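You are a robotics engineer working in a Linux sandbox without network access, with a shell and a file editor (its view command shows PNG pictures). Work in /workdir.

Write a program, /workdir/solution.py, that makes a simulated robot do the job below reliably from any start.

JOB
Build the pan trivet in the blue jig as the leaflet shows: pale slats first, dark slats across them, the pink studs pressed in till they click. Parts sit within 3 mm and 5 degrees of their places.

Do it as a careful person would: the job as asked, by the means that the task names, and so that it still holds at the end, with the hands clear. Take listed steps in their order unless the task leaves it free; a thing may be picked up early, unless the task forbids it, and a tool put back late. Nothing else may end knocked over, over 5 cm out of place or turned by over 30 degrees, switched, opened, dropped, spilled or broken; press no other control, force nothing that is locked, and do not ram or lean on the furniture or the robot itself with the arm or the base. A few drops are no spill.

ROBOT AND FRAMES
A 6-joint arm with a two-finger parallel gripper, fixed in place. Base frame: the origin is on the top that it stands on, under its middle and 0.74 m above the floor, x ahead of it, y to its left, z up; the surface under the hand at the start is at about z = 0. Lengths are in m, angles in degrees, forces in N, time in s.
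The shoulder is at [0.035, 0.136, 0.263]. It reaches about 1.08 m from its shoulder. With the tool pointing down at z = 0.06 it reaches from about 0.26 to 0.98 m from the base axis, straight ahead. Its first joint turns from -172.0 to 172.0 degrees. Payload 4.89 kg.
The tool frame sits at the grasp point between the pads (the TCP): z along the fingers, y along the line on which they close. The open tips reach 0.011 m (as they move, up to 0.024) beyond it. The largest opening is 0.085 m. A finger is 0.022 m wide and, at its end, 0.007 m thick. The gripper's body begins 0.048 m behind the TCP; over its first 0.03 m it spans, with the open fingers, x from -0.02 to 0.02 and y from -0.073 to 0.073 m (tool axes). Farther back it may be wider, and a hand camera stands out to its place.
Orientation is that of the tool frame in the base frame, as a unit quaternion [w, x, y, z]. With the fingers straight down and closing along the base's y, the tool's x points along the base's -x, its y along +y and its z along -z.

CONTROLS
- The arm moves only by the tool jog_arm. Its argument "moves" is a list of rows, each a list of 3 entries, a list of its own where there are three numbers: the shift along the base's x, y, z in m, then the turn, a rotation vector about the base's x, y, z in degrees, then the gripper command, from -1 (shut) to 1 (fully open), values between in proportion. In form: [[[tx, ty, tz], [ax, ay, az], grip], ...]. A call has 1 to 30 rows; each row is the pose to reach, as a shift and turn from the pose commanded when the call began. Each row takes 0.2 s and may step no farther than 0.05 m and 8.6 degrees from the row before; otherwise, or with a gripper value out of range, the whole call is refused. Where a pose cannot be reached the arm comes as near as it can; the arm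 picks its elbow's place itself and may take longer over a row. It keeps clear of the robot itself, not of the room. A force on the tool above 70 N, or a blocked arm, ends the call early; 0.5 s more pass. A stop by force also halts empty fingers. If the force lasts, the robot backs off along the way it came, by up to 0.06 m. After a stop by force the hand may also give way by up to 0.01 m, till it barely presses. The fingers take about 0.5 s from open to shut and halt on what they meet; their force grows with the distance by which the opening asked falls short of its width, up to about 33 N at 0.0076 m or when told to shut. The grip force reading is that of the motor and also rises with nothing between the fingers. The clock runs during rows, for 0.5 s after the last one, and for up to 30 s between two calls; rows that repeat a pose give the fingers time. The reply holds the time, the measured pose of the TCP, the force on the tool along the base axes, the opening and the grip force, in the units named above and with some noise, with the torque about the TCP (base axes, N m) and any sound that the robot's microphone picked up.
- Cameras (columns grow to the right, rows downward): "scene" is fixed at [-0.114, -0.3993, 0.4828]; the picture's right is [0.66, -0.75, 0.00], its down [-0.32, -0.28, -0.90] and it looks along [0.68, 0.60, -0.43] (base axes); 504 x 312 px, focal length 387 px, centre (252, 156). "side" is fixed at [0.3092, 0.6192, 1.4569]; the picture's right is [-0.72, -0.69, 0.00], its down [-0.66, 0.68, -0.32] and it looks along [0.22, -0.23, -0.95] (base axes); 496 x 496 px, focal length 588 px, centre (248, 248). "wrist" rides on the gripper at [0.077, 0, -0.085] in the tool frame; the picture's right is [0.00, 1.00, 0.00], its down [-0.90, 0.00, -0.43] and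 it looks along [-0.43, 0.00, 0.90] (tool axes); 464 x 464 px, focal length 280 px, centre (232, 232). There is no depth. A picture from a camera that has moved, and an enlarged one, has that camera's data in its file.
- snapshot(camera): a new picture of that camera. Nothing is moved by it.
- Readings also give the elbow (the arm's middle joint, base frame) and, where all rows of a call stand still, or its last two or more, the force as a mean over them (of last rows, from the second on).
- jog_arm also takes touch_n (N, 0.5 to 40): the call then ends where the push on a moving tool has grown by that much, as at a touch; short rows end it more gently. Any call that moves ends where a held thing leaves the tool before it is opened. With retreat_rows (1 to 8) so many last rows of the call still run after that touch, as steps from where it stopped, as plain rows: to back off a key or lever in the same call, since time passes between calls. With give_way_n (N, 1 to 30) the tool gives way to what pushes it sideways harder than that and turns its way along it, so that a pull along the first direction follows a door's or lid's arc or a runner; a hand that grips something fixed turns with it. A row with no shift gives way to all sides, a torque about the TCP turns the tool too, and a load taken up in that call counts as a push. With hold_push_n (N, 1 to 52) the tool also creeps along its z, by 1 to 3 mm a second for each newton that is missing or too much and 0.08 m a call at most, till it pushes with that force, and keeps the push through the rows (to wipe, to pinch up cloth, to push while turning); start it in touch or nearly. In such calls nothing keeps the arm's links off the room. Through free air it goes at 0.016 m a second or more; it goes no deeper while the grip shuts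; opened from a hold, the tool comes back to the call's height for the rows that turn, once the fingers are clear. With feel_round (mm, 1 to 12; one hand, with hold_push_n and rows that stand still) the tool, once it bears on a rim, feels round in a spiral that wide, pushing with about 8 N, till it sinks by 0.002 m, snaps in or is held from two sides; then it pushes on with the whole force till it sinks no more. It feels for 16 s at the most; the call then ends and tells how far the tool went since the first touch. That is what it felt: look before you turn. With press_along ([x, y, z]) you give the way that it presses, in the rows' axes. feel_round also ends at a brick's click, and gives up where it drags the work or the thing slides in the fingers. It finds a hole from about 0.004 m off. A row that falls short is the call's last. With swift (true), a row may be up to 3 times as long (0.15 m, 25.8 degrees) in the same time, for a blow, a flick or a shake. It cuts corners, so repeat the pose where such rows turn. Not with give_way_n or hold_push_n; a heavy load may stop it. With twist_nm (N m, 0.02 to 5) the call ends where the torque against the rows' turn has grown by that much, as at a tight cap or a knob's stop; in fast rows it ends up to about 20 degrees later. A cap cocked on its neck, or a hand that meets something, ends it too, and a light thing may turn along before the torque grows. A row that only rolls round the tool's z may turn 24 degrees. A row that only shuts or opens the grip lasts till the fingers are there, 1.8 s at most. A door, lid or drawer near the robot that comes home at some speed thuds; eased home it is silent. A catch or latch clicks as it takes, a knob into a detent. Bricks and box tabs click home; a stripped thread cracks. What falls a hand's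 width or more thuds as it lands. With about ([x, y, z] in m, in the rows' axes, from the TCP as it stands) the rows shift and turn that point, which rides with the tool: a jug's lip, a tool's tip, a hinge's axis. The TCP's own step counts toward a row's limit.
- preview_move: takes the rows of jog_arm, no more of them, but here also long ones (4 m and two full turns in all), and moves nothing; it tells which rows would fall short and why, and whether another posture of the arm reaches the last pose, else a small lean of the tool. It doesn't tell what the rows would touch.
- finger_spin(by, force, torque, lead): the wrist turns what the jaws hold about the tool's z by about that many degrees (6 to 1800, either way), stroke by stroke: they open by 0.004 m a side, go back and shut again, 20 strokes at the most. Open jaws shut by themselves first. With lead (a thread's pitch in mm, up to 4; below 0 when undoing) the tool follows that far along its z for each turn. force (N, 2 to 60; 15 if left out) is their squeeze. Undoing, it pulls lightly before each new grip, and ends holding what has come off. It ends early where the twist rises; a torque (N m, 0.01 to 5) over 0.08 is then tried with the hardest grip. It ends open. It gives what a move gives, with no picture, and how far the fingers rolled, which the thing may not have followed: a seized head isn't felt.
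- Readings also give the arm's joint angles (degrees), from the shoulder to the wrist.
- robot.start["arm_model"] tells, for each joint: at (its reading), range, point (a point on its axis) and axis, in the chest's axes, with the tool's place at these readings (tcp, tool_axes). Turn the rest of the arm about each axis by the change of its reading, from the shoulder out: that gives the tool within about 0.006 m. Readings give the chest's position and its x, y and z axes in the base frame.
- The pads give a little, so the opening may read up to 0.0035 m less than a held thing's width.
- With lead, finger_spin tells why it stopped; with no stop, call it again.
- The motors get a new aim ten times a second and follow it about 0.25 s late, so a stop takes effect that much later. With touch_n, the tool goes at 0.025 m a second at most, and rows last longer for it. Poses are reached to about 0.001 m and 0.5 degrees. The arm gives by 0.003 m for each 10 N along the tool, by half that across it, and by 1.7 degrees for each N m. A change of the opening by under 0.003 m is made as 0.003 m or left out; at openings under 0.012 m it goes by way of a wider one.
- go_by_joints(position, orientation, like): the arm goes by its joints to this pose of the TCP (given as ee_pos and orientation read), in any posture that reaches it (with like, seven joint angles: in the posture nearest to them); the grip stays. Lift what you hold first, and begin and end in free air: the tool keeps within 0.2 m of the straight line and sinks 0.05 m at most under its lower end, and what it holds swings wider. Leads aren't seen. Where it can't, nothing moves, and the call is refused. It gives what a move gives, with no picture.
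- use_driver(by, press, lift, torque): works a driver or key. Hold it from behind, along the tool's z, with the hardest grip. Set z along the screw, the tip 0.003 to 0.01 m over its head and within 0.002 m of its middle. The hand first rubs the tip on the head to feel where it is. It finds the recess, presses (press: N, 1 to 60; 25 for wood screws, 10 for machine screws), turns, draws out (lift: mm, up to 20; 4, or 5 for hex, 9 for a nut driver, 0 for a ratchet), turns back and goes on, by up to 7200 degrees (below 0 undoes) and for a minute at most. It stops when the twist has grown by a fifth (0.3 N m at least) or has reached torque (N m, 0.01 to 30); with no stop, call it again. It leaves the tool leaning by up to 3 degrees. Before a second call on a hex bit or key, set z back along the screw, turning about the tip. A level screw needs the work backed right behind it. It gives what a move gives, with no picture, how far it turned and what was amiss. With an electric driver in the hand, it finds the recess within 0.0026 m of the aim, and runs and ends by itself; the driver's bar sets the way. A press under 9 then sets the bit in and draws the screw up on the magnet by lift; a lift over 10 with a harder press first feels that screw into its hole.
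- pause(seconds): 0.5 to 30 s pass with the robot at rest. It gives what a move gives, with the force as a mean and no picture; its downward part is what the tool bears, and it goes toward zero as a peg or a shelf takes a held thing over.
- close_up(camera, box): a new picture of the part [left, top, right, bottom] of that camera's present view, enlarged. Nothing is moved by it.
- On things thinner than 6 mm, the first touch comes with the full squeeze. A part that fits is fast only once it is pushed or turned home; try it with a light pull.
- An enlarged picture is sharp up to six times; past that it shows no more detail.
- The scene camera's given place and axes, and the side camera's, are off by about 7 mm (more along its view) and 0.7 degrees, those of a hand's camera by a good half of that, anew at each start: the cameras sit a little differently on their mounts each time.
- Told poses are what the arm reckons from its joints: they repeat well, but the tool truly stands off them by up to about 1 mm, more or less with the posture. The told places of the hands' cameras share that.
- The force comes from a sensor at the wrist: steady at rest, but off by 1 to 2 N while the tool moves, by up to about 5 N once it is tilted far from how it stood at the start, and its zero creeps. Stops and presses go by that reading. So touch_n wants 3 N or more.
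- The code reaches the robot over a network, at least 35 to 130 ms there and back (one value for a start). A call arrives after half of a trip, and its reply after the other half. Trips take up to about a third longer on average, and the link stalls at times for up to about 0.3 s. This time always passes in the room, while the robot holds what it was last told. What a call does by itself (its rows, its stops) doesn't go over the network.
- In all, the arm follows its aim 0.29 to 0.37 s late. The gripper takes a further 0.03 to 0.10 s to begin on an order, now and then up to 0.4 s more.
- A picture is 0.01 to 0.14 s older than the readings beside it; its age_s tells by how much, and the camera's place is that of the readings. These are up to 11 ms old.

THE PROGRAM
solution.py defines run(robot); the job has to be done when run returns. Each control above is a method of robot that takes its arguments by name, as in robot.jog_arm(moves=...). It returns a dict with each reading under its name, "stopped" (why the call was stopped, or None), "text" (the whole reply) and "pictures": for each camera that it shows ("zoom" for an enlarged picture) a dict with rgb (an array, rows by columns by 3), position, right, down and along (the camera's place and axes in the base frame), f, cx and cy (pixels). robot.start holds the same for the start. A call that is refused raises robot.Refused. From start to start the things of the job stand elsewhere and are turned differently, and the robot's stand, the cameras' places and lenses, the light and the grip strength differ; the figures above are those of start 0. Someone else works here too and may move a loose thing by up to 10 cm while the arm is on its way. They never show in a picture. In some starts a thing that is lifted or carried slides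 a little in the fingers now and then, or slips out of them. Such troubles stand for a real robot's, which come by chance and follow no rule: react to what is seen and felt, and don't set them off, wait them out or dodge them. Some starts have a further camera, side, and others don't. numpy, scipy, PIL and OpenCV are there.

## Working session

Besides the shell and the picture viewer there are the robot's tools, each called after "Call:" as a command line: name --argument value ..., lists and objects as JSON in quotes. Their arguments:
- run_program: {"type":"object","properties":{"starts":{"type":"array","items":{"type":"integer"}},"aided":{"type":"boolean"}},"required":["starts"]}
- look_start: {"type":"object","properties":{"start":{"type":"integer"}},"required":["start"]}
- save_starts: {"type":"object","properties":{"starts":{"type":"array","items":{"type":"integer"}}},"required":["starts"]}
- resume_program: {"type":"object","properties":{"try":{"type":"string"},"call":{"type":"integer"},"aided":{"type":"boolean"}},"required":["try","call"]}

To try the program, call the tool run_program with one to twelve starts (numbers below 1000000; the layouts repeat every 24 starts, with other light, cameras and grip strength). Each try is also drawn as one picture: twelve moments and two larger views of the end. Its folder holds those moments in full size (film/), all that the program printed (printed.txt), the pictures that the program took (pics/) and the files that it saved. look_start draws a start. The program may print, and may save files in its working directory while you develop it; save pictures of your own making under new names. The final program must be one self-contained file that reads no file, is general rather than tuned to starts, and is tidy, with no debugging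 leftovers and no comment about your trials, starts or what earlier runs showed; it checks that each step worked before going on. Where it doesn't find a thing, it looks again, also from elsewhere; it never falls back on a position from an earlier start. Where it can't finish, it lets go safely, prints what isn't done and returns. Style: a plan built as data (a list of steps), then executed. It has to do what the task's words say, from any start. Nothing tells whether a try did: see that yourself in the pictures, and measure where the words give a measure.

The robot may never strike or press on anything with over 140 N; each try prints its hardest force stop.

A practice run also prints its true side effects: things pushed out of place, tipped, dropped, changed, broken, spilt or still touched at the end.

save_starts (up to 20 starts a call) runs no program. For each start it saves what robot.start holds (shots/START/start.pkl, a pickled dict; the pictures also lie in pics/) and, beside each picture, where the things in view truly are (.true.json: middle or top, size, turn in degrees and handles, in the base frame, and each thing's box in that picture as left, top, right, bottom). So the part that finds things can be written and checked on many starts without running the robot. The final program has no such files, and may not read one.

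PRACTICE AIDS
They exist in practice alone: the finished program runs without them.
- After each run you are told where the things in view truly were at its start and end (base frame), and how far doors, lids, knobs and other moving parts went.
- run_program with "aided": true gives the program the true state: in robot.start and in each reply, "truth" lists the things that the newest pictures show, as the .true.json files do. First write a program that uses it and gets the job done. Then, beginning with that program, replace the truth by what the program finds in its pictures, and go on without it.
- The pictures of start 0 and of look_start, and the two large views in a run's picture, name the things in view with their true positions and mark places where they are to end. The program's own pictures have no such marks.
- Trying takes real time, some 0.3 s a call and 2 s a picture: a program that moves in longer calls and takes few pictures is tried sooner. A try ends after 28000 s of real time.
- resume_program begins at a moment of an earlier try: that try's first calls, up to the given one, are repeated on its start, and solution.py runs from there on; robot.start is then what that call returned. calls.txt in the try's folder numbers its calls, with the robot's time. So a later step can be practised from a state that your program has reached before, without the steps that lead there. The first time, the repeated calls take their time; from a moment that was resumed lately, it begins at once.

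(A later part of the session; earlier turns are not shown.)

```bash
cd /workdir; cat dev/src/d_vision.py
```

```text
# ---------------------------------------------------------------- seeing

CAMERA = shift(77, 0, -85) @ turn("y", -25.5) @ turn("z", 90)
BLUENESS = np.array([[-1.0], [0.0], [1.0]])

# How far a part may be from where it is thought to be: along and about three axes (mm, degrees).
RESTING, ANYHOW = (9, 9, 0.3, 0.4, 0.4, 6), (9, 9, 9, 9, 9, 9)
IN_HAND, PINCHED = (7, 0.5, 2.5, 0.7, 2.5, 0.5), (4, 0.3, 0.15, 0.3, 0.4, 0.3)


@dataclass
class Eye:
    """What is known of the wrist camera: its place on the tool, and the table's tint in it."""
    mount: np.ndarray = field(default_factory=CAMERA.copy)
    tint: np.ndarray = field(default_factory=lambda: np.zeros(2))


class View:
    """A picture of the wrist camera with the tool pose that it was taken from."""

    def __init__(self, eye, picture, position, opening):
        self.eye = eye
        u, _, v = np.linalg.svd(np.array([picture["right"], picture["down"], picture["along"]]).T)
        self.tool = frame(u @ v @ CAMERA[:3, :3].T, position)
        self.focal = picture["f"]
        self.centre = np.array([picture["cx"], picture["cy"]]) - 0.5
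        self.image = cv2.GaussianBlur(picture["rgb"].astype(np.float32), (0, 0), 0.6)
        self.size = np.array(self.image.shape[1::-1])
        smooth = cv2.GaussianBlur(self.image, (0, 0), 0.7)
        shade = np.array([13, 38], np.float32) / (np.maximum(smooth[..., 1:2], 45) + 30)
        self.chroma = -np.diff(np.log(smooth + 6), axis=2) - shade
        self.hand = hand_boxes(opening).at(self.tool).grown(1.2)
        self.clear = 1 - self.covered(self.hand)

    def screen(self, tall):
        """For a look at the table: marks as clear the pixels that neither the robot nor these boxes cover."""
        links = solve_arm(self.tool[None])[2]
        self.clear = 1 - self.covered(self.hand + Boxes(links.frames[0, :1], links.halves[:1]) + tall)
        return self

    @property
    def camera(self):
        return self.tool @ self.eye.mount

    def project(self, points, camera=None):
        camera = self.camera if camera is None else camera
        local = (points - camera[:3, 3]) @ camera[:3, :3]
        return local[..., :2] / np.maximum(local[..., 2:], MM) * self.focal + self.centre

    def on_plane(self, pixels, height):
        rays = np.insert((pixels - self.centre) / self.focal, 2, 1, axis=-1) @ self.camera[:3, :3].T
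        return self.camera[:3, 3] + rays * (height - self.camera[2, 3]) / rays[..., 2:]

    def covered(self, boxes):
        """The mask of the pixels that these boxes cover."""
        mask = np.zeros(self.size[::-1], np.float32)
        t = np.linspace(0, 1, 12)[:, None, None, None]
        for corners in boxes.corners():
            points = (corners[:, None] * t + corners * (1 - t)).reshape(-1, 3)
            points = points[(points - self.camera[:3, 3]) @ self.camera[:3, 2] > 0.02]
            if len(points):
                cv2.fillConvexPoly(mask, cv2.convexHull(np.round(self.project(points)).astype(np.int32)), 1)
        return mask

    def mask(self, colour):
        """Where the picture shows this colour. The tints are taken against the table's in like shade."""
        red, yellow = np.moveaxis(self.chroma - self.eye.tint, 2, 0)
        r, g, b = np.moveaxis(self.image, 2, 0)
        pink = (red > 0.4) & (red - yellow > 0.95) & (r > 14)
        glare = (red > 0.03) & (yellow < -0.06) & (g > 70)
        dark = ((red > 0.08) | glare) & (yellow > -0.25) & (r > 22)
        pale = ((red > 0.08) & (red + yellow / 2 > 0.125) & (r > 22)) | ((r > 250) & (yellow > 0.07))
        return {"pink": pink, "maybe pale": pale, "maybe dark": dark, "murky": (r < 45) & (b < r),
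                "pale": pale & (yellow > red / 2), "dark": dark & (yellow <= red / 2),
                "blue": (red < -0.18) & (red + yellow < -0.5) & (b > 30),
                "paper": (np.abs(red + 0.02) < 0.09) & (yellow < -0.06) & (g > 60),
                }[colour].astype(np.float32)

    def evidence(self, colour, others):
        """Where a part of this colour may show, and where that can be told beside the other parts.

        Light thrown back blurs the line between pale and dark, so it is drawn only over a known slat."""
        def over(*colours):
            return self.covered(boxes_of(part for part in others if part.colour in colours).grown(1.5))

        if colour in ("pale", "dark"):
            unlike = "dark" if colour == "pale" else "pale"
            shown = self.mask("maybe " + colour) * (1 - over(unlike) * self.mask(unlike))
            murky = cv2.morphologyEx(self.mask("murky") * (1 - shown), cv2.MORPH_OPEN, np.ones((3, 3)))
            return shown, self.clear * (1 - over(colour)) * (1 - murky)
        return self.mask(colour), self.clear * (1 - over(colour))


def sample(image, pixels):
    """The image's values at these places; 0 outside it."""
    pixels = np.clip(pixels, -9, 9999).astype(np.float32)
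    flat = pixels.reshape(-1, pixels.shape[-2], 2)
    return cv2.remap(image, flat, None, cv2.INTER_LINEAR).reshape(pixels.shape[:-1] + image.shape[2:])


def table_tint(views):
    """The commonest tint of the pixels that are bright but not burnt out."""
    return np.median(np.concatenate([v.chroma[(v.clear > 0) & (v.image[..., 1] > 100) & (v.image.max(2) < 248)]
                                     for v in views]), axis=0)


@dataclass
class Chart:
    """A map of a level plane, reaching so many millimetres to either side of the origin's frame."""
    origin: np.ndarray
    reach: tuple
    cell: float
    height: float

    def draw(self, views, colour, others):
        """For each cell, whether all the views that see it show the colour there; in between if none sees it."""
        x, y = np.meshgrid(*[np.arange(-r, r + 1, self.cell) for r in self.reach])
        points = place(self.origin, np.stack([x, y, 0 * x + self.height], -1) * MM)
        votes = []
        for view in views:
            (mask, clear), pixels = view.evidence(colour, others), view.project(points)
            votes.append(np.where(sample(clear, pixels) > 0.99, sample(mask, pixels), 2))
        least = np.min(votes, axis=0)
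        return np.where(least < 2, least, 0.3).astype(np.float32)

    def pose(self, column, row, degrees=0.0):
        return self.origin @ shift(column * self.cell - self.reach[0], row * self.cell - self.reach[1]) @ turn("z", degrees)

    def rectangles(self, views, colour, sizes, least, others=()):
        """Rectangles of this colour and these sizes that stand out, as (size, pose, score), best first."""
        values, found = self.draw(views, colour, others), []
        for size in sizes:
            half_x, half_y = size[0] / 2, size[1] / 2
            span = int((np.hypot(half_x, half_y) + 16) / self.cell)
            x, y = np.mgrid[-span:span + 1, -span:span + 1][::-1] * self.cell
            angles, scores = np.arange(0, 180, 2.5), []
            for a in np.radians(angles):
                u, v = np.abs(x * np.cos(a) + y * np.sin(a)) - half_x, np.abs(y * np.cos(a) - x * np.sin(a)) - half_y
                inside, ends, sides = (u < 0) & (v < 0), (u > 3) & (u < 12) & (v < 0), (u < 0) & (v > 3) & (v < 10)
                kernel = inside / inside.sum() - 0.5 * ends / ends.sum() - 0.5 * sides / sides.sum()
                scores.append(cv2.filter2D(values, -1, kernel.astype(np.float32), borderType=cv2.BORDER_CONSTANT))
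            best, which = np.max(scores, axis=0), np.argmax(scores, axis=0)
            for row, column in np.argwhere((best > least) & (best == cv2.dilate(best, np.ones((5, 5))))):
                found.append((size, self.pose(column, row, angles[which[row, column]]), best[row, column]))
        chosen = []
        for size, pose, score in sorted(found, key=lambda item: -item[2]):
            if all(block(size).at(pose[None]).gap(block(s).at(p)) > -6 * MM for s, p, _ in chosen):
                chosen.append((size, pose, score))
        return chosen


def find_edges(view, points, directions, outward, reach, evidence, channels=np.eye(3)):
    """Looks across each predicted edge point for the border of the colour that the evidence shows.

    Returns the pixels found, the edges' normals in the picture, which points could be looked at,
    and which of them showed an edge."""
    pixels = view.project(points)
    along = unit(view.project(points + directions * MM) - pixels)
    normals = along[:, ::-1] * [1, -1]
    normals *= np.sign(dot(normals, view.project(points + outward * MM) - pixels))[:, None]
    steps = np.arange(-reach - 2.5, reach + 2.6, 0.5)
    strip = pixels[:, None] + normals[:, None] * steps[:, None]
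    profile = sum(sample(view.image, strip + k * along[:, None]) for k in (-1, 0, 1)) @ channels / 3
    slope = length(profile[:, 6:-4] - profile[:, 4:-6])
    belongs, clear = sample(evidence[0], strip), sample(evidence[1], strip) > 0.99
    border = (belongs[:, :-10] - belongs[:, 10:]) * clear[:, :-10] * clear[:, 10:]
    peak = (slope[:, 1:-1] >= slope[:, :-2]) & (slope[:, 1:-1] >= slope[:, 2:])
    merit = peak * (border[:, 1:-1] > 0.4) * slope[:, 1:-1] / (1 + (steps[6:-6] / reach) ** 2)
    best, rows = merit.argmax(1) + 1, np.arange(len(points))
    a, b, c = (slope[rows, best + k] for k in (-1, 0, 1))
    offsets = steps[best + 5] + 0.25 * (a - c) / np.minimum(a - 2 * b + c, -1e-6)
    middle = len(steps) // 2
    return pixels + normals * offsets[:, None], normals, clear[:, middle - 5:middle + 6].all(1), merit.max(1) > 3


def plate_rim(jig, camera, size):
    """Points on the plate's far upper edges as the camera sees them: (points, directions, outward)."""
    eye = place(inv(jig), camera[:3, 3])
    rows = []
    for axis, side in itertools.product((0, 1), (-1, 1)):
        outward, along = side * np.eye(3)[axis], np.eye(3)[1 - axis]
        if eye @ outward < size[axis] / 2 * MM:
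            rows += [((outward + t * along) * (np.array(size) / 2 - PLATE_ROUNDING) + (size[2] - PLATE_ROUNDING) * UP,
                      along, outward) for t in np.linspace(-0.95, 0.95, 50)]
    axes, along, outward = np.array(rows).swapaxes(0, 1)
    normals = unit(np.cross(axes * MM - eye, along))
    normals *= np.sign(dot(normals, outward))[:, None]
    return place(jig, axes * MM + normals * PLATE_ROUNDING * MM), along @ jig[:3, :3].T, normals @ jig[:3, :3].T


def match_rim(views, pose, size, reach):
    """Finds the edges of a blue plate. Returns the function that gives their misfits for a pose and a mount."""
    matches = []
    for view in views:
        points, directions, outward = plate_rim(pose, view.camera, size)
        pixels, normals, _, found = find_edges(view, points, directions, outward, reach, view.evidence("blue", ()), BLUENESS)
        matches.append((view, place(inv(pose), points[found]), pixels[found], normals[found]))
    return lambda pose, mount: np.concatenate([dot(view.project(place(pose, points), view.tool @ mount) - pixels, normals)
                                               for view, points, pixels, normals in matches])


def calibrate(eye, views, jig):
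    """Fits the jig's pose and the camera's mount to the plate's edges; returns the pose and the misfit (px)."""
    spread = np.array([6, 6, 6, 0.7, 0.7, 0.7, 50, 50, 0.3, 0.01, 0.01, 20])
    guess, x = jig, np.zeros(12)
    for reach in (24, 14, 7, 3, 2):
        misfit = match_rim(views, jig, PLATE, reach)
        x = solve(lambda x: misfit(guess @ nudge(x[6:]), CAMERA @ nudge(x[:6])), x, spread, reach / 6, 3.0)
        eye.mount, jig = CAMERA @ nudge(x[:6]), guess @ nudge(x[6:])
    errors = np.abs(misfit(jig, eye.mount))
    return jig, np.median(errors) if len(errors) > 50 * len(views) else np.inf


def fit_rack(eye, views, pose):
    """Refines a rack's pose on its far upper edges."""
    for reach in (4, 2):
        misfit = match_rim(views, pose, RACK, reach)
        pose = pose @ nudge(solve(lambda x: misfit(pose @ nudge(x), eye.mount), np.zeros(6),
                                  np.array([5, 5, 0.01, 0.01, 0.01, 5]), reach / 3))
    return pose


def solve(misfit, start, spread, tolerance, noise=1.0):
    """Robust least squares in pixels; each unknown is expected within `spread` of zero."""
    def residuals(x):
        errors = misfit(x)
        return np.r_[np.sign(errors) * tolerance * np.sqrt(np.log1p((errors / tolerance) ** 2)), noise * x / spread]
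    return least_squares(residuals, start, x_scale=np.minimum(spread, 1.0), xtol=1e-4, ftol=1e-4, max_nfev=40).x


def find_leaflet(views, jig):
    """The frame at the middle of the sheet's lower edge, from where the paper ends; None if it isn't seen."""
    half = SHEET_WIDTH / 2
    lean = turn("x", -SHEET_LEAN)

    def strips(margin):
        x, z = np.linspace(8 - half, half - 8, 20), np.linspace(15, 90, 5)
        low = np.c_[x, 0 * x, 0 * x + 8] if margin < 0 else np.c_[x, 0 * x - 8, 0 * x]
        sides = np.array([(s * (half + margin), 0, h) for s in (-1, 1) for h in z])
        return np.concatenate([place(lean, low * MM) if margin < 0 else low * MM, place(lean, sides * MM)])

    points = np.concatenate([strips(-8), strips(12)])
    weights = np.repeat([1.0, -1.0], len(points) // 2) * 2 / len(points)
    masks = [view.mask("paper") * view.clear for view in views]
    foot, score = jig @ shift(0, 220), 0
    for x, y, spin in (grid(np.arange(-300, 301, 12), np.arange(-100, 101, 8), np.arange(-12, 13, 3)),
                       grid(np.arange(-12, 13, 3), np.arange(-8, 9, 2), np.arange(-2, 3))):
        feet = foot @ shift(x, y) @ turn("z", spin)
        world = np.einsum("nij,kj->nki", feet[:, :3, :3], points) + feet[:, None, :3, 3]
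        pixels = [view.project(world) for view in views]
        seen = sum(sample(view.clear, p) for view, p in zip(views, pixels))
        scores = sum(sample(mask, p) for mask, p in zip(masks, pixels)) / np.maximum(seen, 1) @ weights
        score = scores.max()
        good = scores > score - 0.02
        foot = foot @ shift(x[good].mean(), y[good].mean()) @ turn("z", spin[good].mean())
    return foot if score > 0.5 else None


def find_slats(views, chart, kinds, others, least):
    """Slats of these kinds that the chart shows beside the other parts, as (score, slat), best first."""
    found = []
    for colour in sorted({colour for colour, _ in kinds}):
        sizes = [(size, SLAT_WIDTH, 9) for size in (LONG, SHORT) if (colour, size) in kinds]
        for (size, _, _), pose, score in chart.rectangles(views, colour, sizes, least, others):
            pose = pose @ shift(z=chart.height)
            spine = (pose @ shift(np.linspace(-0.45, 0.45, 40) * size))[None, :, :3, 3]
            votes = {c: sum(sample(view.mask(c) * view.clear, view.project(spine)).sum() for view in views)
                     for c in ("pale", "dark")}
            if colour == max(votes, key=votes.get):
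                found.append((score, Part(colour, size, pose)))
    return sorted(found, key=lambda item: -item[0])


def pink_patches(view, others, least):
    """The outlines of the pink patches of at least this area that are none of the other parts."""
    mask, clear = view.evidence("pink", others)
    patches = cv2.morphologyEx((mask * (clear + 1 - view.clear)).astype(np.uint8), cv2.MORPH_OPEN, np.ones((3, 3)))
    contours = cv2.findContours(patches, cv2.RETR_EXTERNAL, cv2.CHAIN_APPROX_NONE)[0]
    return [contour[:, 0].astype(float) for contour in contours if cv2.contourArea(contour) >= least]


def find_studs(views, jig, reach, others):
    """Rough places of loose studs: the points where the lines of sight to pink patches meet."""
    sights = [(view, outline.mean(0)) for view in views for outline in pink_patches(view, others, 12)
              if sample(view.clear, outline[None]).min() > 0.99]
    studs = []
    while sights:
        points = np.array([view.on_plane(pixel, height * MM) for view, pixel in sights for height in (8, 18, 28, 40)])
        eyes = np.array([view.camera[:3, 3] for view, _ in sights])
        misses = length(np.cross(points[:, None] - eyes, unit(points[::4] - eyes)))
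        best = (np.maximum(1 - misses / 0.012, 0).sum(1) - 5 * points[:, 2]).argmax()
        if (np.abs(place(inv(jig), points[best])[:2]) < np.array(reach) * MM).all():
            studs.append(Part("pink", 0, frame(np.eye(3), points[best] - MM * UP)))
        sights = [sight for sight, miss in zip(sights, misses[best]) if miss > 0.012]
    return studs


def hidden(points, eye, boxes):
    """Which of the points lie behind one of the boxes as seen from the eye."""
    start = np.einsum("nji,nj->ni", boxes.frames[:, :3, :3], eye - boxes.frames[:, :3, 3])
    rays = np.einsum("nji,kj->kni", boxes.frames[:, :3, :3], points - eye) + 1e-9
    t = np.stack([(-boxes.halves - start) / rays, (boxes.halves - start) / rays])
    enter, leave = t.min(0).max(-1), t.max(0).min(-1)
    return ((enter < leave) & (enter < 0.99) & (leave > 0)).any(1)


def slat_rim(slat, eye):
    """The slat's outline as seen from a point in its own frame: (points, directions, outward)."""
    points, directions, one, other = slat_edges(slat)
    beyond = 2 * (points + 0.4 * MM * (one + other)) - eye
    rim = (dot(eye - points, one) * dot(eye - points, other) < 0) & ~hidden(beyond, eye, slat_solid(slat))
    return points[rim], directions[rim], (one + other)[rim]


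def stud_rim(eye):
    """The stud's outline as seen from a point in its own frame: (points, directions, outward)."""
    axes = np.linalg.svd(eye[None])[2]

    def flat(points):
        local = (points - eye) @ axes.T
        return (local[:, 1:] / local[:, :1] * length(eye) / MM).astype(np.float32)

    hulls = [body[cv2.convexHull(flat(body), returnPoints=False)[:, 0]] for body in stud_outlines()]
    rows = []
    for hull, other in (hulls, hulls[::-1]):
        runs = np.roll(hull, -1, 0) - hull
        ends = np.cumsum(length(np.diff(flat(np.vstack([hull, hull[:1]])), axis=0)))
        at = np.interp(np.arange(0, ends[-1], 0.7), np.r_[0, ends], np.arange(len(hull) + 1))
        i = at.astype(int) % len(hull)
        points = hull[i] + runs[i] * (at % 1)[:, None]
        shown = [cv2.pointPolygonTest(flat(other), p.tolist(), True) < -0.6 for p in flat(points)]
        rows.append(np.stack([points, unit(runs[i]), unit(points - hull.mean(0))])[:, shown])
    return np.concatenate(rows, axis=1)


def track(views, part, doubt, reaches, others=(), axes=np.eye(3)):
    """Fits a part's pose to its outline, within the doubt along and about the axes, looking for edges
    as far off as each of the reaches (px) in turn. Returns the pose and the share of the outline that fits.

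    Blur makes an outline swell or shrink by up to a pixel; that is a seventh unknown.
    A slat's sides fit even if it has slid along itself, so the share is cut where its ends do not fit."""
    pivot = frame(axes, part.pose[:3, 3])
    x, local, covers = np.zeros(7), inv(pivot) @ part.pose, boxes_of(others).grown(-0.5)
    evidence = [view.evidence(part.colour, others) for view in views]
    for reach in reaches:
        pose, matches, looked = pivot @ nudge(x[:6]) @ local, [], []
        for view, shown in zip(views, evidence):
            eye = place(inv(pose), view.camera[:3, 3])
            rim = np.array(stud_rim(eye) if part.is_stud else slat_rim(part, eye))
            rim = rim[:, ~hidden(place(pose, rim[0]), view.camera[:3, 3], covers)]
            if rim.size:
                pixels, normals, open_, found = find_edges(view, place(pose, rim[0]), *rim[1:] @ pose[:3, :3].T, reach, shown)
                matches.append((view, rim[0, found], pixels[found], normals[found]))
                looked.append(rim[0, open_ | found])
        if sum(len(match[1]) for match in matches) < 12:
            return part.pose, 0.0

        def misfit(x):
            pose = pivot @ nudge(x[:6]) @ local
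            return np.concatenate([dot(view.project(place(pose, points)) - pixels, normals) + np.tanh(x[6])
                                   for view, points, pixels, normals in matches])

        x = solve(misfit, x, np.r_[doubt, 2.0], reach / 3)
    fitting = np.concatenate([match[1] for match in matches])[np.abs(misfit(x)) < 0.65 * reaches[-1]]
    looked = np.concatenate(looked)
    ends_fitting, ends = (((np.abs(p[:, 0]) / MM > part.size / 2 - 1) & (np.abs(p[:, 1]) / MM < SLAT_WIDTH / 2 - 1)).sum()
                          for p in (fitting, looked))
    share = len(fitting) / max(len(looked), 30)
    if not part.is_stud and ends > 4:
        share *= min(0.5 + 2 * ends_fitting / ends, 1)
    return pivot @ nudge(x[:6]) @ local, share


def settle_slat(views, slat, others):
    """Fits a slat as lying on the table. It is sure if it fits well, and better than on any other side."""
    lying = frame(slat.pose[:3, :3], np.r_[slat.pose[:2, 3], SLAT_HEIGHT / 2 * MM])
    pose, share = track(views, slat.at(lying), RESTING, (4, 2, 2), others)
    rivals = pose @ shift(z=np.array([1, 0, 1]) * (SLAT_WIDTH - SLAT_HEIGHT) / 2) @ turn("x", np.array([90.0, 180, 270]))
    if share > 0.7 and all(share > track(views, slat.at(rival), RESTING, (3, 2), others)[1] + 0.05 for rival in rivals):
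        slat.pose, slat.sure = pose, True


def locate_slat(views, slat, others):
    """The pose of a slat near this one that may lie at any height and on any side, and how well it fits."""
    below = frame(np.eye(3), slat.pose[:3, 3] * [1, 1, 0])
    found = [item for height in SLAT_LEVELS
             for item in find_slats(views, Chart(below, (200, 200), 2, height), [slat.kind], others, 0.35)[:1]]
    guesses = [slat] + [guess for _, guess in sorted(found, key=lambda item: -item[0])[:2]]
    fits = [track(views, guess.at(guess.pose @ turn("x", roll)), ANYHOW, (12, 6, 3, 2), others)
            for guess in guesses for roll in np.arange(0, 360, 90.0)]
    return max(fits, key=lambda fit: fit[1])


def stud_frame(origin, axis, across=UP):
    """A stud's frame with this axis, its x as near to `across` as can be."""
    y = unit(np.cross(axis, across + [1e-4, 0, 0]))
    return frame(np.stack([np.cross(y, axis), y, axis], -1), origin)


def guess_stud(view, near, others):
    """The two likeliest poses of the stud that shows nearest to this point.

    Each trial direction of its axis is compared with the patch by its widths."""
    outlines = pink_patches(view, others, (4 * MM * view.focal / length(near - view.camera[:3, 3])) ** 2)
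    if not outlines:
        return []
    outline = min(outlines, key=lambda o: length(o.mean(0) - view.project(near)))
    camera = view.camera[:3, 3]
    ray = view.on_plane(outline.mean(0), camera[2] - 1) - camera
    ray = unit(ray) * length(near - camera)
    a = np.linspace(0, 2 * np.pi, 48, endpoint=False)
    ways = np.stack([np.cos(a), np.sin(a)])
    trials = stud_frame(camera + ray, np.r_[np.c_[ways.T, 0 * a], [UP, -UP]])
    middle = view.project(camera + ray)
    seen, ranked = ((outline - middle) @ ways).max(0), []
    for pose in trials:
        widths = ((view.project(place(pose, stud_outlines().reshape(-1, 3))) - middle) @ ways).max(0)
        terms = np.c_[widths, ways.T]
        scale, du, dv = fitted = np.linalg.lstsq(terms, seen, rcond=None)[0]
        across = view.camera[:3, :2] @ [du, dv] * (ray @ view.camera[:3, 2]) / view.focal
        ranked.append((np.abs(terms @ fitted - seen).mean(), frame(pose[:3, :3], camera + (ray + across) / scale)))
    return [pose for _, pose in sorted(ranked, key=lambda item: item[0])[:2]]


def locate_stud(views, stud, others):
    """The pose of a stud near this one, and how well it fits. Where no pin shows, it is taken to point down."""
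    guesses = [pose for view in views for pose in guess_stud(view, stud.pose[:3, 3], others)]
    fits = [track(views, stud.at(pose), ANYHOW, (20, 8, 4, 3), others) for pose in guesses]
    return max(fits, key=lambda fit: fit[1] + 0.04 * fit[0][2, 2], default=(stud.pose, 0.0))


def settle_stud(views, stud, others, holes):
    """Sets a stud level or upright on what it seems to rest on. It is sure if it still fits like that.

    Its pin can point down only in one of the holes or with its tip on the table."""
    axis, tops = stud.pose[:3, 2], np.array([0, PLATE[2], LUG_TOP, TRIVET_TOP])
    if axis[2] > 0.7 and distance(stud.pose, holes).min() > 8 * MM and abs(stud.pose[2, 3] / MM - PIN_LENGTH) > 2.5:
        stud.pose, axis = stud.pose @ shift(z=HEAD_HEIGHT) @ turn("x", 180.0), -axis
    if axis[2] > 0.7:
        axis, heights = UP, np.array([PIN_LENGTH, RACK[2], TRIVET_TOP])
    elif axis[2] < -0.7:
        axis, heights = -UP, tops + HEAD_HEIGHT
    else:
        axis, heights = unit(axis * [1, 1, 0]), tops + HEAD_RADIUS
    height = heights[np.abs(heights * MM - stud.pose[2, 3]).argmin()] * MM
    origin = views[0].on_plane(views[0].project(stud.pose[:3, 3]), height)
    pose, share = track(views, stud.at(stud_frame(origin, axis)), RESTING, (8, 4, 3), others)
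    stud.sure = share > 0.75
    if stud.sure:
        stud.pose = pose
    stud.pose = stud_frame(stud.pose[:3, 3], stud.pose[:3, 2])
```

```bash
cd /workdir; cat dev/src/e_grasp.py dev/src/g_plan.py
```

```text
# ---------------------------------------------------------------- choosing grasps

PAD_HALF = 11
FINGERS_BACK = DOWN @ shift(z=-fingertip(0))
WAY_IN, WAY_UP = shift(z=-50), 15 * MM * UP


@dataclass
class Grasps:
    """Tool poses in a part's frame with a cost for each, and by how much the tool may roll sideways (degrees)."""
    poses: np.ndarray
    costs: np.ndarray
    rolls: tuple = (0,)


@dataclass
class Pick:
    """How to take a part and where to: the tool's pose on it, and that pose in the part's frame once held."""
    tool: np.ndarray
    opening: float
    grasp: np.ndarray
    goal: np.ndarray


def slat_grasps(slat, sides, pitches, depths):
    """Grasps on a slat's teeth from these sides (degrees round it), with the tool pitched along it and
    the pads reaching so deep. The camera is to be over the slat's near end."""
    spots = [s for s in (-60, -20, 20, 60) if abs(s) < slat.size / 2]
    side, along, pitch, depth = grid(sides, spots, pitches, depths)
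    top = np.where(side % 180, SLAT_WIDTH, SLAT_HEIGHT) / 2
    height = top - depth + PAD_HALF * np.abs(np.sin(np.radians(pitch)))
    grasps = turn("x", side) @ shift(along, 0, height) @ turn("y", pitch) @ FINGERS_BACK
    cameras = grasps @ CAMERA
    end = (inv(cameras) @ shift(-slat.size / 2))[:, :3, 3]
    unseen = (end[:, 1] / end[:, 2] < -0.7) | (end[:, 1] / end[:, 2] > 0)
    beyond = cameras[:, 0, 3] < -slat.size / 2 * MM
    return Grasps(grasps, np.abs(along) / 25 + np.abs(pitch) / 8 + (max(depths) - depth) / 2 + 8 * unseen + 2 * beyond)


def fitting_grasps(part):
    """The grasps with which a part can be put into its seat.

    A stud is held across its head with its pin left free. A lying one is taken with the tool
    leaning one way, and set in with it leaning the other way."""
    if part.colour == "pale":
        return slat_grasps(part, [0], np.arange(-30, 31, 10), [14])
    if part.colour == "dark":
        return slat_grasps(part, [0], [-10, 0, 10], [7])
    if part.pose[2, 2] > 0.9:
        spin, lean = grid(np.arange(0, 360, 15), (0, 15, 30))
        tips = turn("z", spin) @ shift(-5.0 * (lean > 0), 0, 2 + PAD_HALF * np.sin(np.radians(lean)))
        return Grasps(tips @ turn("y", lean) @ FINGERS_BACK, lean / 8)
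    lean, flip = grid((30, 37, 45, 52, 60), (0, 180))
    tips = shift(PAD_HALF * np.cos(np.radians(lean)) + 1.2 - HEAD_RADIUS, 0, PAD_HALF * np.sin(np.radians(lean)) - 3.5)
    return Grasps(tips @ turn("y", lean) @ turn("z", flip) @ FINGERS_BACK, np.abs(lean - 45) / 10)


def carrying_grasps(part):
    """Grasps that hold a part anyhow, to turn it over or to move it to a place with more room."""
    if not part.is_stud:
        grasps = slat_grasps(part, [0, 90, 180, 270], np.arange(-50, 51, 10), [14, 11])
        return replace(grasps, rolls=(0, -8, 8, -15, 15, -22, 22))
    spin, lean, slide, depth = grid(np.arange(0, 360, 7.5), np.arange(-60, 61, 7.5), np.arange(-10.5, 11, 1.5), (2, 5))
    middle = place(part.pose, np.array([0, 0, 3 * MM]))
    level = frame(turn("z", heading(part.pose @ turn("z", 90.0)))[:3, :3], middle)
    tools = level @ turn("z", spin) @ turn("y", lean) @ shift(slide, 0, -depth) @ FINGERS_BACK
    awry = np.abs(np.sin(np.radians(2 * spin))) * 4 + np.abs(np.cos(np.radians(spin)))
    return Grasps(inv(part.pose) @ tools, awry + np.abs(lean) / 15 + np.abs(slide) / 6 + (slide / 6) ** 4 + (depth < 5))


def lane_grasps(stud, jig):
    """Grasps from straight above on a stud that lies between two pale slats, where the pads just fit."""
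    x, y, z = place(inv(jig) @ stud.pose, np.array([0, 0, MM])) / MM
    spin, depth = grid((90, 270), np.arange(1, 8))
    tools = jig @ shift(x, (y // PITCH + 0.5) * PITCH, z - depth) @ turn("z", spin) @ FINGERS_BACK
    return Grasps(inv(stud.pose) @ tools, np.abs(depth - 5) / 2)


def stances(part, rolls):
    """Poses from which a part may be taken alike, with a cost for each.

    A slat that is gripped with the tool rolled sideways more or less rights itself between the pads."""
    if part.is_stud:
        return part.pose[None], np.zeros(1)
    spin, roll = grid((0, 180), rolls)
    pivot = moved(part.pose, 6 * MM * UP)
    return pivot @ turn("x", roll) @ inv(pivot) @ part.pose @ turn("z", spin), np.abs(roll) / 4


def lean_of(poses):
    return np.degrees(np.arccos(np.clip(-poses[..., 2, 2], -1, 1)))


def crowding(gaps):
    """The cost of passing so near to things."""
    return np.where(gaps < 0.6 * MM, np.inf, 1.5 * np.maximum(4 - gaps / MM, 0))


def strain(poses):
    """The cost of having a joint near its limit at these poses."""
    margins = np.abs(solve_arm(poses)[0][..., None] - JOINT_LIMITS).min((1, 2))
    return np.maximum(10 - margins, 0) / 4


def effort(start, poses):
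    """The cost of the joints' way from one pose to each of the others, and of their standing there."""
    return np.abs(solve_arm(poses)[0] - solve_arm(start[None])[0]).max(-1) / 150 + strain(poses)


# ---------------------------------------------------------------- the plan

PALE_SEATS = [Seat("pale", LONG, 0, y) for y in (0, 40, -40)] + [Seat("pale", SHORT, 0, y) for y in (80, -80)]
DARK_SEATS = [Seat("dark", LONG, x, 0) for x in (0, 40, -40)] + [Seat("dark", SHORT, x, 0) for x in (80, -80)]
STUD_SEATS = [Seat("pink", 0, x, y) for y in (60, -60) for x in (0, 40, -40)]


@dataclass(frozen=True)
class Step:
    """One step of the job. It counts as done while its seat, or else its name, is in the job's `done`."""
    name: str
    action: Callable
    seat: Seat = None
    needed_by_later_steps: bool = True
    tries: int = 8

    @property
    def result(self):
        return self.seat or self.name

    def carry_out(self, job):
        self.action(job, *[self.seat] if self.seat else [])
        job.done.add(self.result)


PLAN = [Step("find the jig", Job.find_jig),
        Step("map the table", Job.map_room),
        Step(LISTED, Job.survey, tries=12),
        Step(CLEARED, Job.clear_jig, needed_by_later_steps=False, tries=12),
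        *[Step(f"lay the {seat}", Job.lay_slat, seat) for seat in PALE_SEATS],
        Step("check the pale slats", Job.inspect),
        *[Step(f"lay the {seat}", Job.lay_slat, seat) for seat in DARK_SEATS],
        Step("check the dark slats", Job.inspect),
        *[Step(f"press in the {seat}", Job.press_in_stud, seat, needed_by_later_steps=False) for seat in STUD_SEATS],
        Step("check the trivet", Job.inspect)]


def next_step(job, failures):
    """The first step that is not done and has tries left, unless one that it needs has been given up."""
    for step in PLAN:
        if step.result not in job.done:
            if failures[step] < step.tries:
                return step
            if step.needed_by_later_steps:
                break
    return None


def run(robot):
    job, failures = Job(robot, PALE_SEATS + DARK_SEATS + STUD_SEATS), Counter()
    while step := next_step(job, failures):
        try:
            step.carry_out(job)
        except (Trouble, robot.Refused) as trouble:
            print(f"{step.name}: {trouble}")
            failures[step] += 1
            job.done -= {LISTED, CLEARED}
    job.withdraw()
    left = [step.name for step in PLAN if step.result not in job.done]
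    print("not done: " + "; ".join(left) if left else "the trivet is built")
```

```bash
cd /workdir; sed -n 1,330p dev/src/f_job.py
```

```text
# ---------------------------------------------------------------- the job

TABLE = Boxes.of((-2000, 2000, -2000, 2000, -100, 0))
LOW_AIR = Boxes.of((-2000, 2000, -2000, 2000, -100, SLAT_HEIGHT))

# In the jig's frame, whose y points away from the robot.
WALLS = Boxes.of((-1000, 1000, 420, 600, 0, 1500), (-1000, -820, -500, 500, 0, 1500), (820, 1000, -500, 500, 0, 1500))
WORK_AREA = (680, 440)
SURVEY = [(x, -20, 450) for x in (-420, -210, 0, 210, 420)]
WIDER_SURVEY = [(x, y, 330) for x, y in ((-560, 60), (-330, -200), (0, -240), (330, -200), (560, -60), (420, 170),
                                          (0, 60), (-380, 170))]
CALIBRATION = ((0, -30, 130, 90, 0), (70, -60, 70, 45, 0), (0, 0, 130, 0, 0), (-40, -30, 100, 0, -25),
               (0, -30, 80, 270, 0), (0, 0, 130, 180, 0), (-70, -60, 70, 135, 0), (0, -40, 110, 90, 25))

# The steps that have to be done again whenever parts may have moved unseen.
LISTED, CLEARED = "find the loose parts", "clear the jig of stray studs"


@dataclass(frozen=True)
class Seat:
    """A part's place in the trivet, in the jig's frame."""
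    colour: str
    size: int
    x: int
    y: int

    @property
    def kind(self):
        return self.colour, self.size

    def pose(self, jig):
        if self.colour == "pink":
            return jig @ shift(self.x, self.y, TRIVET_TOP)
        return jig @ shift(self.x, self.y, TRIVET_TOP - SLAT_HEIGHT / 2) @ turn("z", 90.0 * (self.colour == "dark"))

    def __str__(self):
        name = "stud" if self.colour == "pink" else f"{'long' if self.size == LONG else 'short'} {self.colour} slat"
        return f"{name} at ({self.x}, {self.y})"


@dataclass(frozen=True)
class Entry:
    """How a part goes in. Heights over its seat (mm): where it is free, below which it has entered,
    and the lowest that it is taken to; then the rows' step (mm) and the push (N) that ends them."""
    free: float
    entered: float
    lowest: float
    step: float
    force: float


ENTRIES = {"pale": Entry(27, 3.5, -2, 2, 10), "dark": Entry(27, 9, -2, 2, 10), "pink": Entry(12, 5.4, 2.5, 1, 7)}


def lies_in(part, home, above):
    """Whether a part lies the right way in the seat at this pose, or at most so many millimetres over it."""
    off = inv(home) @ part.pose
    x, y, z = off[:3, 3] / MM
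    aligned = off[2, 2] > 0.96 and (part.is_stud or abs(off[1, 0]) < 0.06)
    return aligned and np.hypot(x, y) < 3 and -3 < z < above


class Job:
    """What is known of the table, and the things that the robot can do there."""

    def __init__(self, robot, seats):
        self.robot, self.arm, self.eye = robot, Arm(robot), Eye()
        self.lens, self.seats, self.jig = robot.start["pictures"]["wrist"], seats, None
        self.room, self.tall, self.holes = TABLE, STAND, None
        self.loose, self.built, self.done = [], {}, set()
        self.held = self.grasp = None
        self.views, self.failed, self.random = [], [], np.random.default_rng(0)

    def parts(self, without=None):
        return [part for part in self.loose + list(self.built.values()) if part is not without]

    def obstacles(self, without=None):
        """The boxes round all things but one. Slats in the jig have some play sideways."""
        built = boxes_of(part for part in self.built.values() if part is not without).grown(np.array([0, -0.7, 0]))
        return self.room + built + boxes_of(part for part in self.loose if part is not without)

    def lacking(self):
        """How many parts of each kind are needed but not known of."""
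        return Counter(seat.kind for seat in self.seats) - Counter(part.kind for part in self.parts())

    # ---- moving

    def travel(self, goal):
        """Takes the hand, with what it holds, to a pose by a free way. It waits a row at each corner."""
        arm = self.arm
        tool = hand_boxes(arm.width) + (self.held.body().at(inv(self.grasp)) if self.held else hand_boxes(arm.opening))
        way = route(arm.pose, goal, tool, self.obstacles() + LOW_AIR, self.random)
        if way is None:
            self.failed.append(goal)
            raise Trouble("there is no free way for the arm")
        legs = [line(a, b, 0.03 if self.held else 0.04) for a, b in zip([arm.pose, *way], way)]
        stopped = arm.follow(np.concatenate([poses for leg in legs for poses in (leg, leg[-1:])][:-1]))
        self.check_hold()
        if not stopped and distance(arm.pose, goal) > 2 * MM:
            stopped = arm.straight(goal)
        if stopped or distance(arm.pose, goal) > 4 * MM or angle(arm.pose, goal) > 2.5:
            self.failed.append(goal)
            raise Trouble(stopped or "the arm fell short")

    def check_hold(self):
        if self.held and self.arm.width < 5:
            self.held = None
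            raise Trouble("the part slipped out of the fingers")

    def shunned(self, poses):
        """A cost for tool poses like those that went wrong before."""
        return sum(4.0 * ((distance(poses, bad) < 0.07) & (angle(poses, bad) < 12)) for bad in self.failed)

    # ---- looking

    def picture(self, point=None, width=None):
        """A new view from where the hand is; with a point, an enlargement so many millimetres wide round it."""
        if point is None:
            shot = self.robot.snapshot(camera="wrist")["pictures"]["wrist"]
        else:
            lens = self.lens
            x, y, z = place(inv(self.arm.pose @ self.eye.mount), point)
            half = int(np.clip(width * MM / 2 * lens["f"] / z, 40, 200))
            middle = np.array([x, y]) / z * lens["f"] + [lens["cx"], lens["cy"]]
            u, v = np.clip(middle, half, np.array(lens["rgb"].shape[1::-1]) - half).astype(int).tolist()
            shot = self.robot.close_up(camera="wrist", box=[u - half, v - half, u + half, v + half])["pictures"]["zoom"]
        view = View(self.eye, shot, self.arm.pose[:3, 3], self.arm.width)
        return view if self.held else view.screen(self.tall)

    def go_and_see(self, point, range_, facing=None, way=-UP):
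        """Brings the camera so many millimetres from a point, looking as nearly along `way` as it can.

        With `facing`, the picture's upright lies along that heading or against it."""
        spins = np.arange(0, 360, 15.0) if facing is None else facing + np.array([-15, 0, 15, 165, 180, 195])
        spin, roll, pitch, nearer = grid(spins, (-25, -12, 0, 12, 25), np.arange(-50, 31, 10), (1, 0.8))
        axes = turn("z", spin) @ turn("x", roll) @ turn("y", pitch) @ DOWN
        rays = axes[:, :3, :3] @ unit(np.array([-0.18, 0.0, 1.0]))
        eyes = point - rays * (range_ * nearer * MM)[:, None]
        poses = moved(axes, eyes - axes[:, :3, :3] @ CAMERA[:3, 3])
        gaps = clearance(poses, hand_boxes(self.arm.opening), self.obstacles() + LOW_AIR)
        cost = 25 * (1 - rays @ way) + 5 * (1 - nearer) + effort(self.arm.pose, poses) + self.shunned(poses)
        if facing is not None:
            cost += 2 * np.abs(np.sin(np.radians(spin - facing)))
        around = point + np.array([[1, 0, 0], [-1, 0, 0], [0, 1, 0], [0, -1, 0]]) * 0.012
        for i in sorted(np.nonzero(gaps > 0.018)[0], key=cost.__getitem__):
            if not hidden(around, eyes[i], self.tall).any():
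                self.travel(poses[i])
                return True
        return False

    def spot_jig(self, views, chart):
        """Takes the jig to be where the blue plate shows on the chart, if it does."""
        self.eye.tint = table_tint(views)
        for _, pose, _ in chart.rectangles(views, "blue", [PLATE], 0.6)[:1]:
            self.jig = pose if pose[:2, 1] @ (pose[:2, 3] - SHOULDER[:2]) > 0 else pose @ turn("z", 180.0)

    def find_jig(self):
        """Looks round from above till the blue plate shows."""
        arm, start = self.arm, self.robot.start
        views = [View(self.eye, start["pictures"]["wrist"], start["ee_pos"], FULL_OPENING).screen(STAND)]
        bearing = np.degrees(np.arctan2(start["ee_pos"][1], start["ee_pos"][0]))
        arm.rise(max(380 - arm.pose[2, 3] / MM, 0), 0.04)
        for swing in (0, 25, -25, 50, -50):
            arm.straight(turn("z", max(bearing + swing, -75.0)) @ shift(500, 0, 420) @ turn("y", 15.0) @ DOWN)
            views.append(self.picture())
            self.spot_jig(views, Chart(np.eye(4), (1000, 1000), 5, PLATE[2]))
            if self.jig is not None:
                self.room = TABLE + (WALLS + Boxes.of((-400, 400, 170, 420, 0, 280))).at(self.jig)
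                return
        raise Trouble("the jig is not in sight")

    def overview(self, spots):
        """Pictures from high over these spots (x, y, range) of the jig's frame, a little elsewhere each time."""
        self.arm.opening = FULL_OPENING
        spots = spots + self.random.uniform(-35, 35, np.shape(spots))
        ends = length(place(self.jig, spots[[0, -1]] * MM) - self.arm.pose[:3, 3])
        views = []
        for x, y, range_ in spots if ends[0] < ends[1] else spots[::-1]:
            if self.go_and_see(place(self.jig, np.array([x, y, 0]) * MM), range_, heading(self.jig)):
                views.append(self.picture())
        if not views:
            raise Trouble("the table cannot be seen from above")
        return views

    def map_room(self):
        """Finds what stands fixed on the table, and measures the camera's mount on the jig."""
        views = self.overview(SURVEY)
        self.spot_jig(views, Chart(self.jig, (300, 300), 3, PLATE[2]))
        foot = find_leaflet(views, self.jig)
        if foot is None:
            views += self.overview(WIDER_SURVEY)
            foot = find_leaflet(views, self.jig)
        leaflet = Boxes.of((-350, 350, 200, 420, 0, 280)).at(self.jig) if foot is None else leaflet_boxes(foot)
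        self.tall = STAND + leaflet.grown(3)
        self.room = TABLE + (WALLS + jig_boxes()).at(self.jig) + leaflet.grown(8)
        close = [min(views, key=lambda view: length((view.camera - self.jig)[:2, 3]))]
        for x, y, z, spin, lean in CALIBRATION:
            poses = self.jig @ shift(x, y, z) @ turn("z", spin + np.array([0.0, 15, -15])) @ turn("y", lean) @ DOWN
            for pose in poses[clearance(poses, hand_boxes(FULL_OPENING), self.room + LOW_AIR) > 0.018][:1]:
                self.travel(pose)
                close.append(self.picture())
        jig, misfit = calibrate(self.eye, close, self.jig)
        if misfit > 0.6 or len(close) < 6:
            raise Trouble("the jig's edges do not fit the pictures")
        self.jig, self.views = jig, [view.screen(self.tall) for view in views]
        blue = Chart(jig, WORK_AREA, 3, RACK[2]).rectangles(views, "blue", [PLATE, RACK], 0.65)
        racks = [fit_rack(self.eye, views, pose) for size, pose, _ in blue if size == RACK]
        self.room = sum((block(RACK).at(rack) for rack in racks), TABLE + (WALLS + jig_boxes()).at(jig) + leaflet.grown(8))
        self.holes = np.array([rack @ shift(x, 0, RACK[2]) for rack in racks for x in RACK_HOLES]
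                              + [seat.pose(jig) for seat in self.seats if seat.colour == "pink"])

    def list_parts(self, views):
        """Lists the loose parts that these views show: those that still lie as they did, then the others."""
        self.loose = [part for part in self.loose if not part.is_stud
                      and track(views, part, np.array(RESTING) / 3, (2,), self.parts(part))[1] > 0.7]
        guesses = []
        for height in SLAT_LEVELS:
            kinds = [kind for kind in self.lacking() if kind[0] != "pink"]
            found = find_slats(views, Chart(self.jig, WORK_AREA, 2, height), kinds, self.parts(), 0.4)
            if height == SLAT_LEVELS[0]:
                likely = [slat for score, slat in found if score > 0.6]
                for slat in likely:
                    settle_slat(views, slat, self.parts() + [other for other in likely if other is not slat])
                self.loose += [slat for slat in likely if slat.sure]
            guesses += [(score, slat) for score, slat in found if not slat.sure]
        for _, slat in sorted(guesses, key=lambda guess: -guess[0]):
            apart = all(length((slat.pose - other.pose)[:2, 3]) > 0.03 for other in self.loose if not other.sure)
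            if apart and slat.kind in self.lacking():
                self.loose.append(slat)
        self.loose += find_studs(views, self.jig, WORK_AREA, self.parts())

    def survey(self):
        """With an empty hand, finds a loose part for each seat that is still empty, looking further if need be."""
        self.empty_hand()
        views, self.views = self.views or self.overview(SURVEY), []
        self.list_parts(views)
        if self.lacking():
            self.list_parts(views + self.overview(WIDER_SURVEY))

    def examine_slat(self, slat):
        """Finds how a slat lies, from both its sides; tells whether it was found."""
        middle, across = slat.pose[:3, 3], unit(np.cross(UP, slat.pose[:3, 0]))
        self.arm.opening = FULL_OPENING
        views = [self.picture() for side in (-0.45, 0.45) if self.go_and_see(middle, 280, way=unit(side * across - UP))]
        if views:
            slat.pose, share = locate_slat(views, slat, self.parts(slat))
            slat.sure = share > 0.5
        return slat.sure

    def examine_stud(self, stud):
        """Finds how a stud lies, from above and, unless it plainly lies on the table, also from the side."""
        middle, others, views, share = stud.pose[:3, 3], self.parts(stud), [], 0.0
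        for side in (0, 1.2):
            if self.go_and_see(middle, 190, way=unit(side * unit(np.cross(UP, middle)) - UP)):
                views.append(self.picture(middle, 75))
                pose, share = locate_stud(views, stud, others)
                if share > 0.5:
                    stud.pose = pose
                    settle_stud(views, stud, others, self.holes)
                if stud.sure and abs(stud.pose[2, 2]) < 0.1 and stud.pose[2, 3] < (HEAD_RADIUS + 2) * MM:
                    break
        return share > 0.5

    def examine(self, part):
        """Makes sure of how a part lies."""
        if not (part.sure or (self.examine_stud if part.is_stud else self.examine_slat)(part)):
            self.failed.append(part.pose)
            raise Trouble("the part is not where it was")

    def adopt(self, part, seats, above):
        """Counts a loose part as built in if it lies in one of these seats; tells whether it does."""
        for seat in seats:
            if seat.kind == part.kind and seat not in self.built and lies_in(part, seat.pose(self.jig), above):
                self.loose.remove(part)
                self.built[seat] = part
                return True
        return False

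    # ---- taking and putting

    def choose(self, part, grasps, goals, goal_costs, above):
        """The best way to take a part and bring it to one of the goals, or None.

        The goals differ by level shifts and turns. The hand needs room from `above` millimetres over them."""
        around, others = self.obstacles(), self.obstacles(without=part)
        starts, start_costs = stances(part, grasps.rolls)
        tools, costs = (starts[:, None] @ grasps.poses).reshape(-1, 4, 4), (start_costs[:, None] + grasps.costs).ravel()
        which = np.tile(np.arange(len(grasps.costs)), len(starts))
        ends = moved(goals[0] @ grasps.poses, above * MM * UP)
        possible = (lean_of(ends) < 66) & (hand_boxes(25).at(ends).gap(TABLE) > 0.6 * MM)
        usable = np.nonzero((lean_of(tools) < 66) & possible[which])[0]
        usable = usable[hand_boxes(15).at(tools[usable]).gap(others) > 0.6 * MM]
        if not len(usable):
            return None
        tools, costs, which = tools[usable], costs[usable], which[usable]
        openings, taking = (30, 23), []
        for opening in openings:
            hand = hand_boxes(opening)
            gaps = np.where(hand.at(tools).gap(part.boxes()) > 2 * MM, clearance(tools, hand, others), -1)
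            for poses in (tools @ shift(z=-15), tools @ WAY_IN, moved(tools, WAY_UP)):
                good = np.nonzero(gaps > 0)[0]
                gaps[good] = np.minimum(gaps[good], clearance(poses[good], hand, around) + MM)
            taking.append(crowding(gaps) + (openings[0] - opening) / 5)
        costs = costs + np.min(taking, axis=0) + effort(self.arm.pose, tools) + self.shunned(tools) - 3 * self.faces(tools)
        best, least = None, np.inf
        for i in np.argsort(costs)[:60]:
            if costs[i] < least:
                grasp = grasps.poses[which[i]]
                putting = self.cost_at(goals @ grasp, others, above) + goal_costs + effort(tools[i], goals @ grasp)
                if costs[i] + putting.min() < least:
                    least = costs[i] + putting.min()
                    best = Pick(tools[i], openings[np.argmin([t[i] for t in taking])], grasp, goals[putting.argmin()])
        return best

    def faces(self, tools):
        """Whether the hand stands on the way in to these poses."""
        return (distance(self.arm.pose, tools @ WAY_IN) < 0.015) & (angle(self.arm.pose, tools) < 12)

    def cost_at(self, tools, obstacles, above):
        """The cost of letting go with the tool at these poses."""
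        stages = (moved(tools, above * MM * UP), moved(tools, 0.04 * UP), moved(tools, above * MM * UP) @ WAY_IN)
        return crowding(np.min([clearance(poses, hand_boxes(25), obstacles) for poses in stages], axis=0)) + self.shunned(tools)

    def take(self, part, grasps, goals, goal_costs, above):
        """Grips a part so that it can go to one of the goals, and returns that goal; None if there is no way.

        The grasp is chosen again after a last look from the way in."""
        arm = self.arm
```

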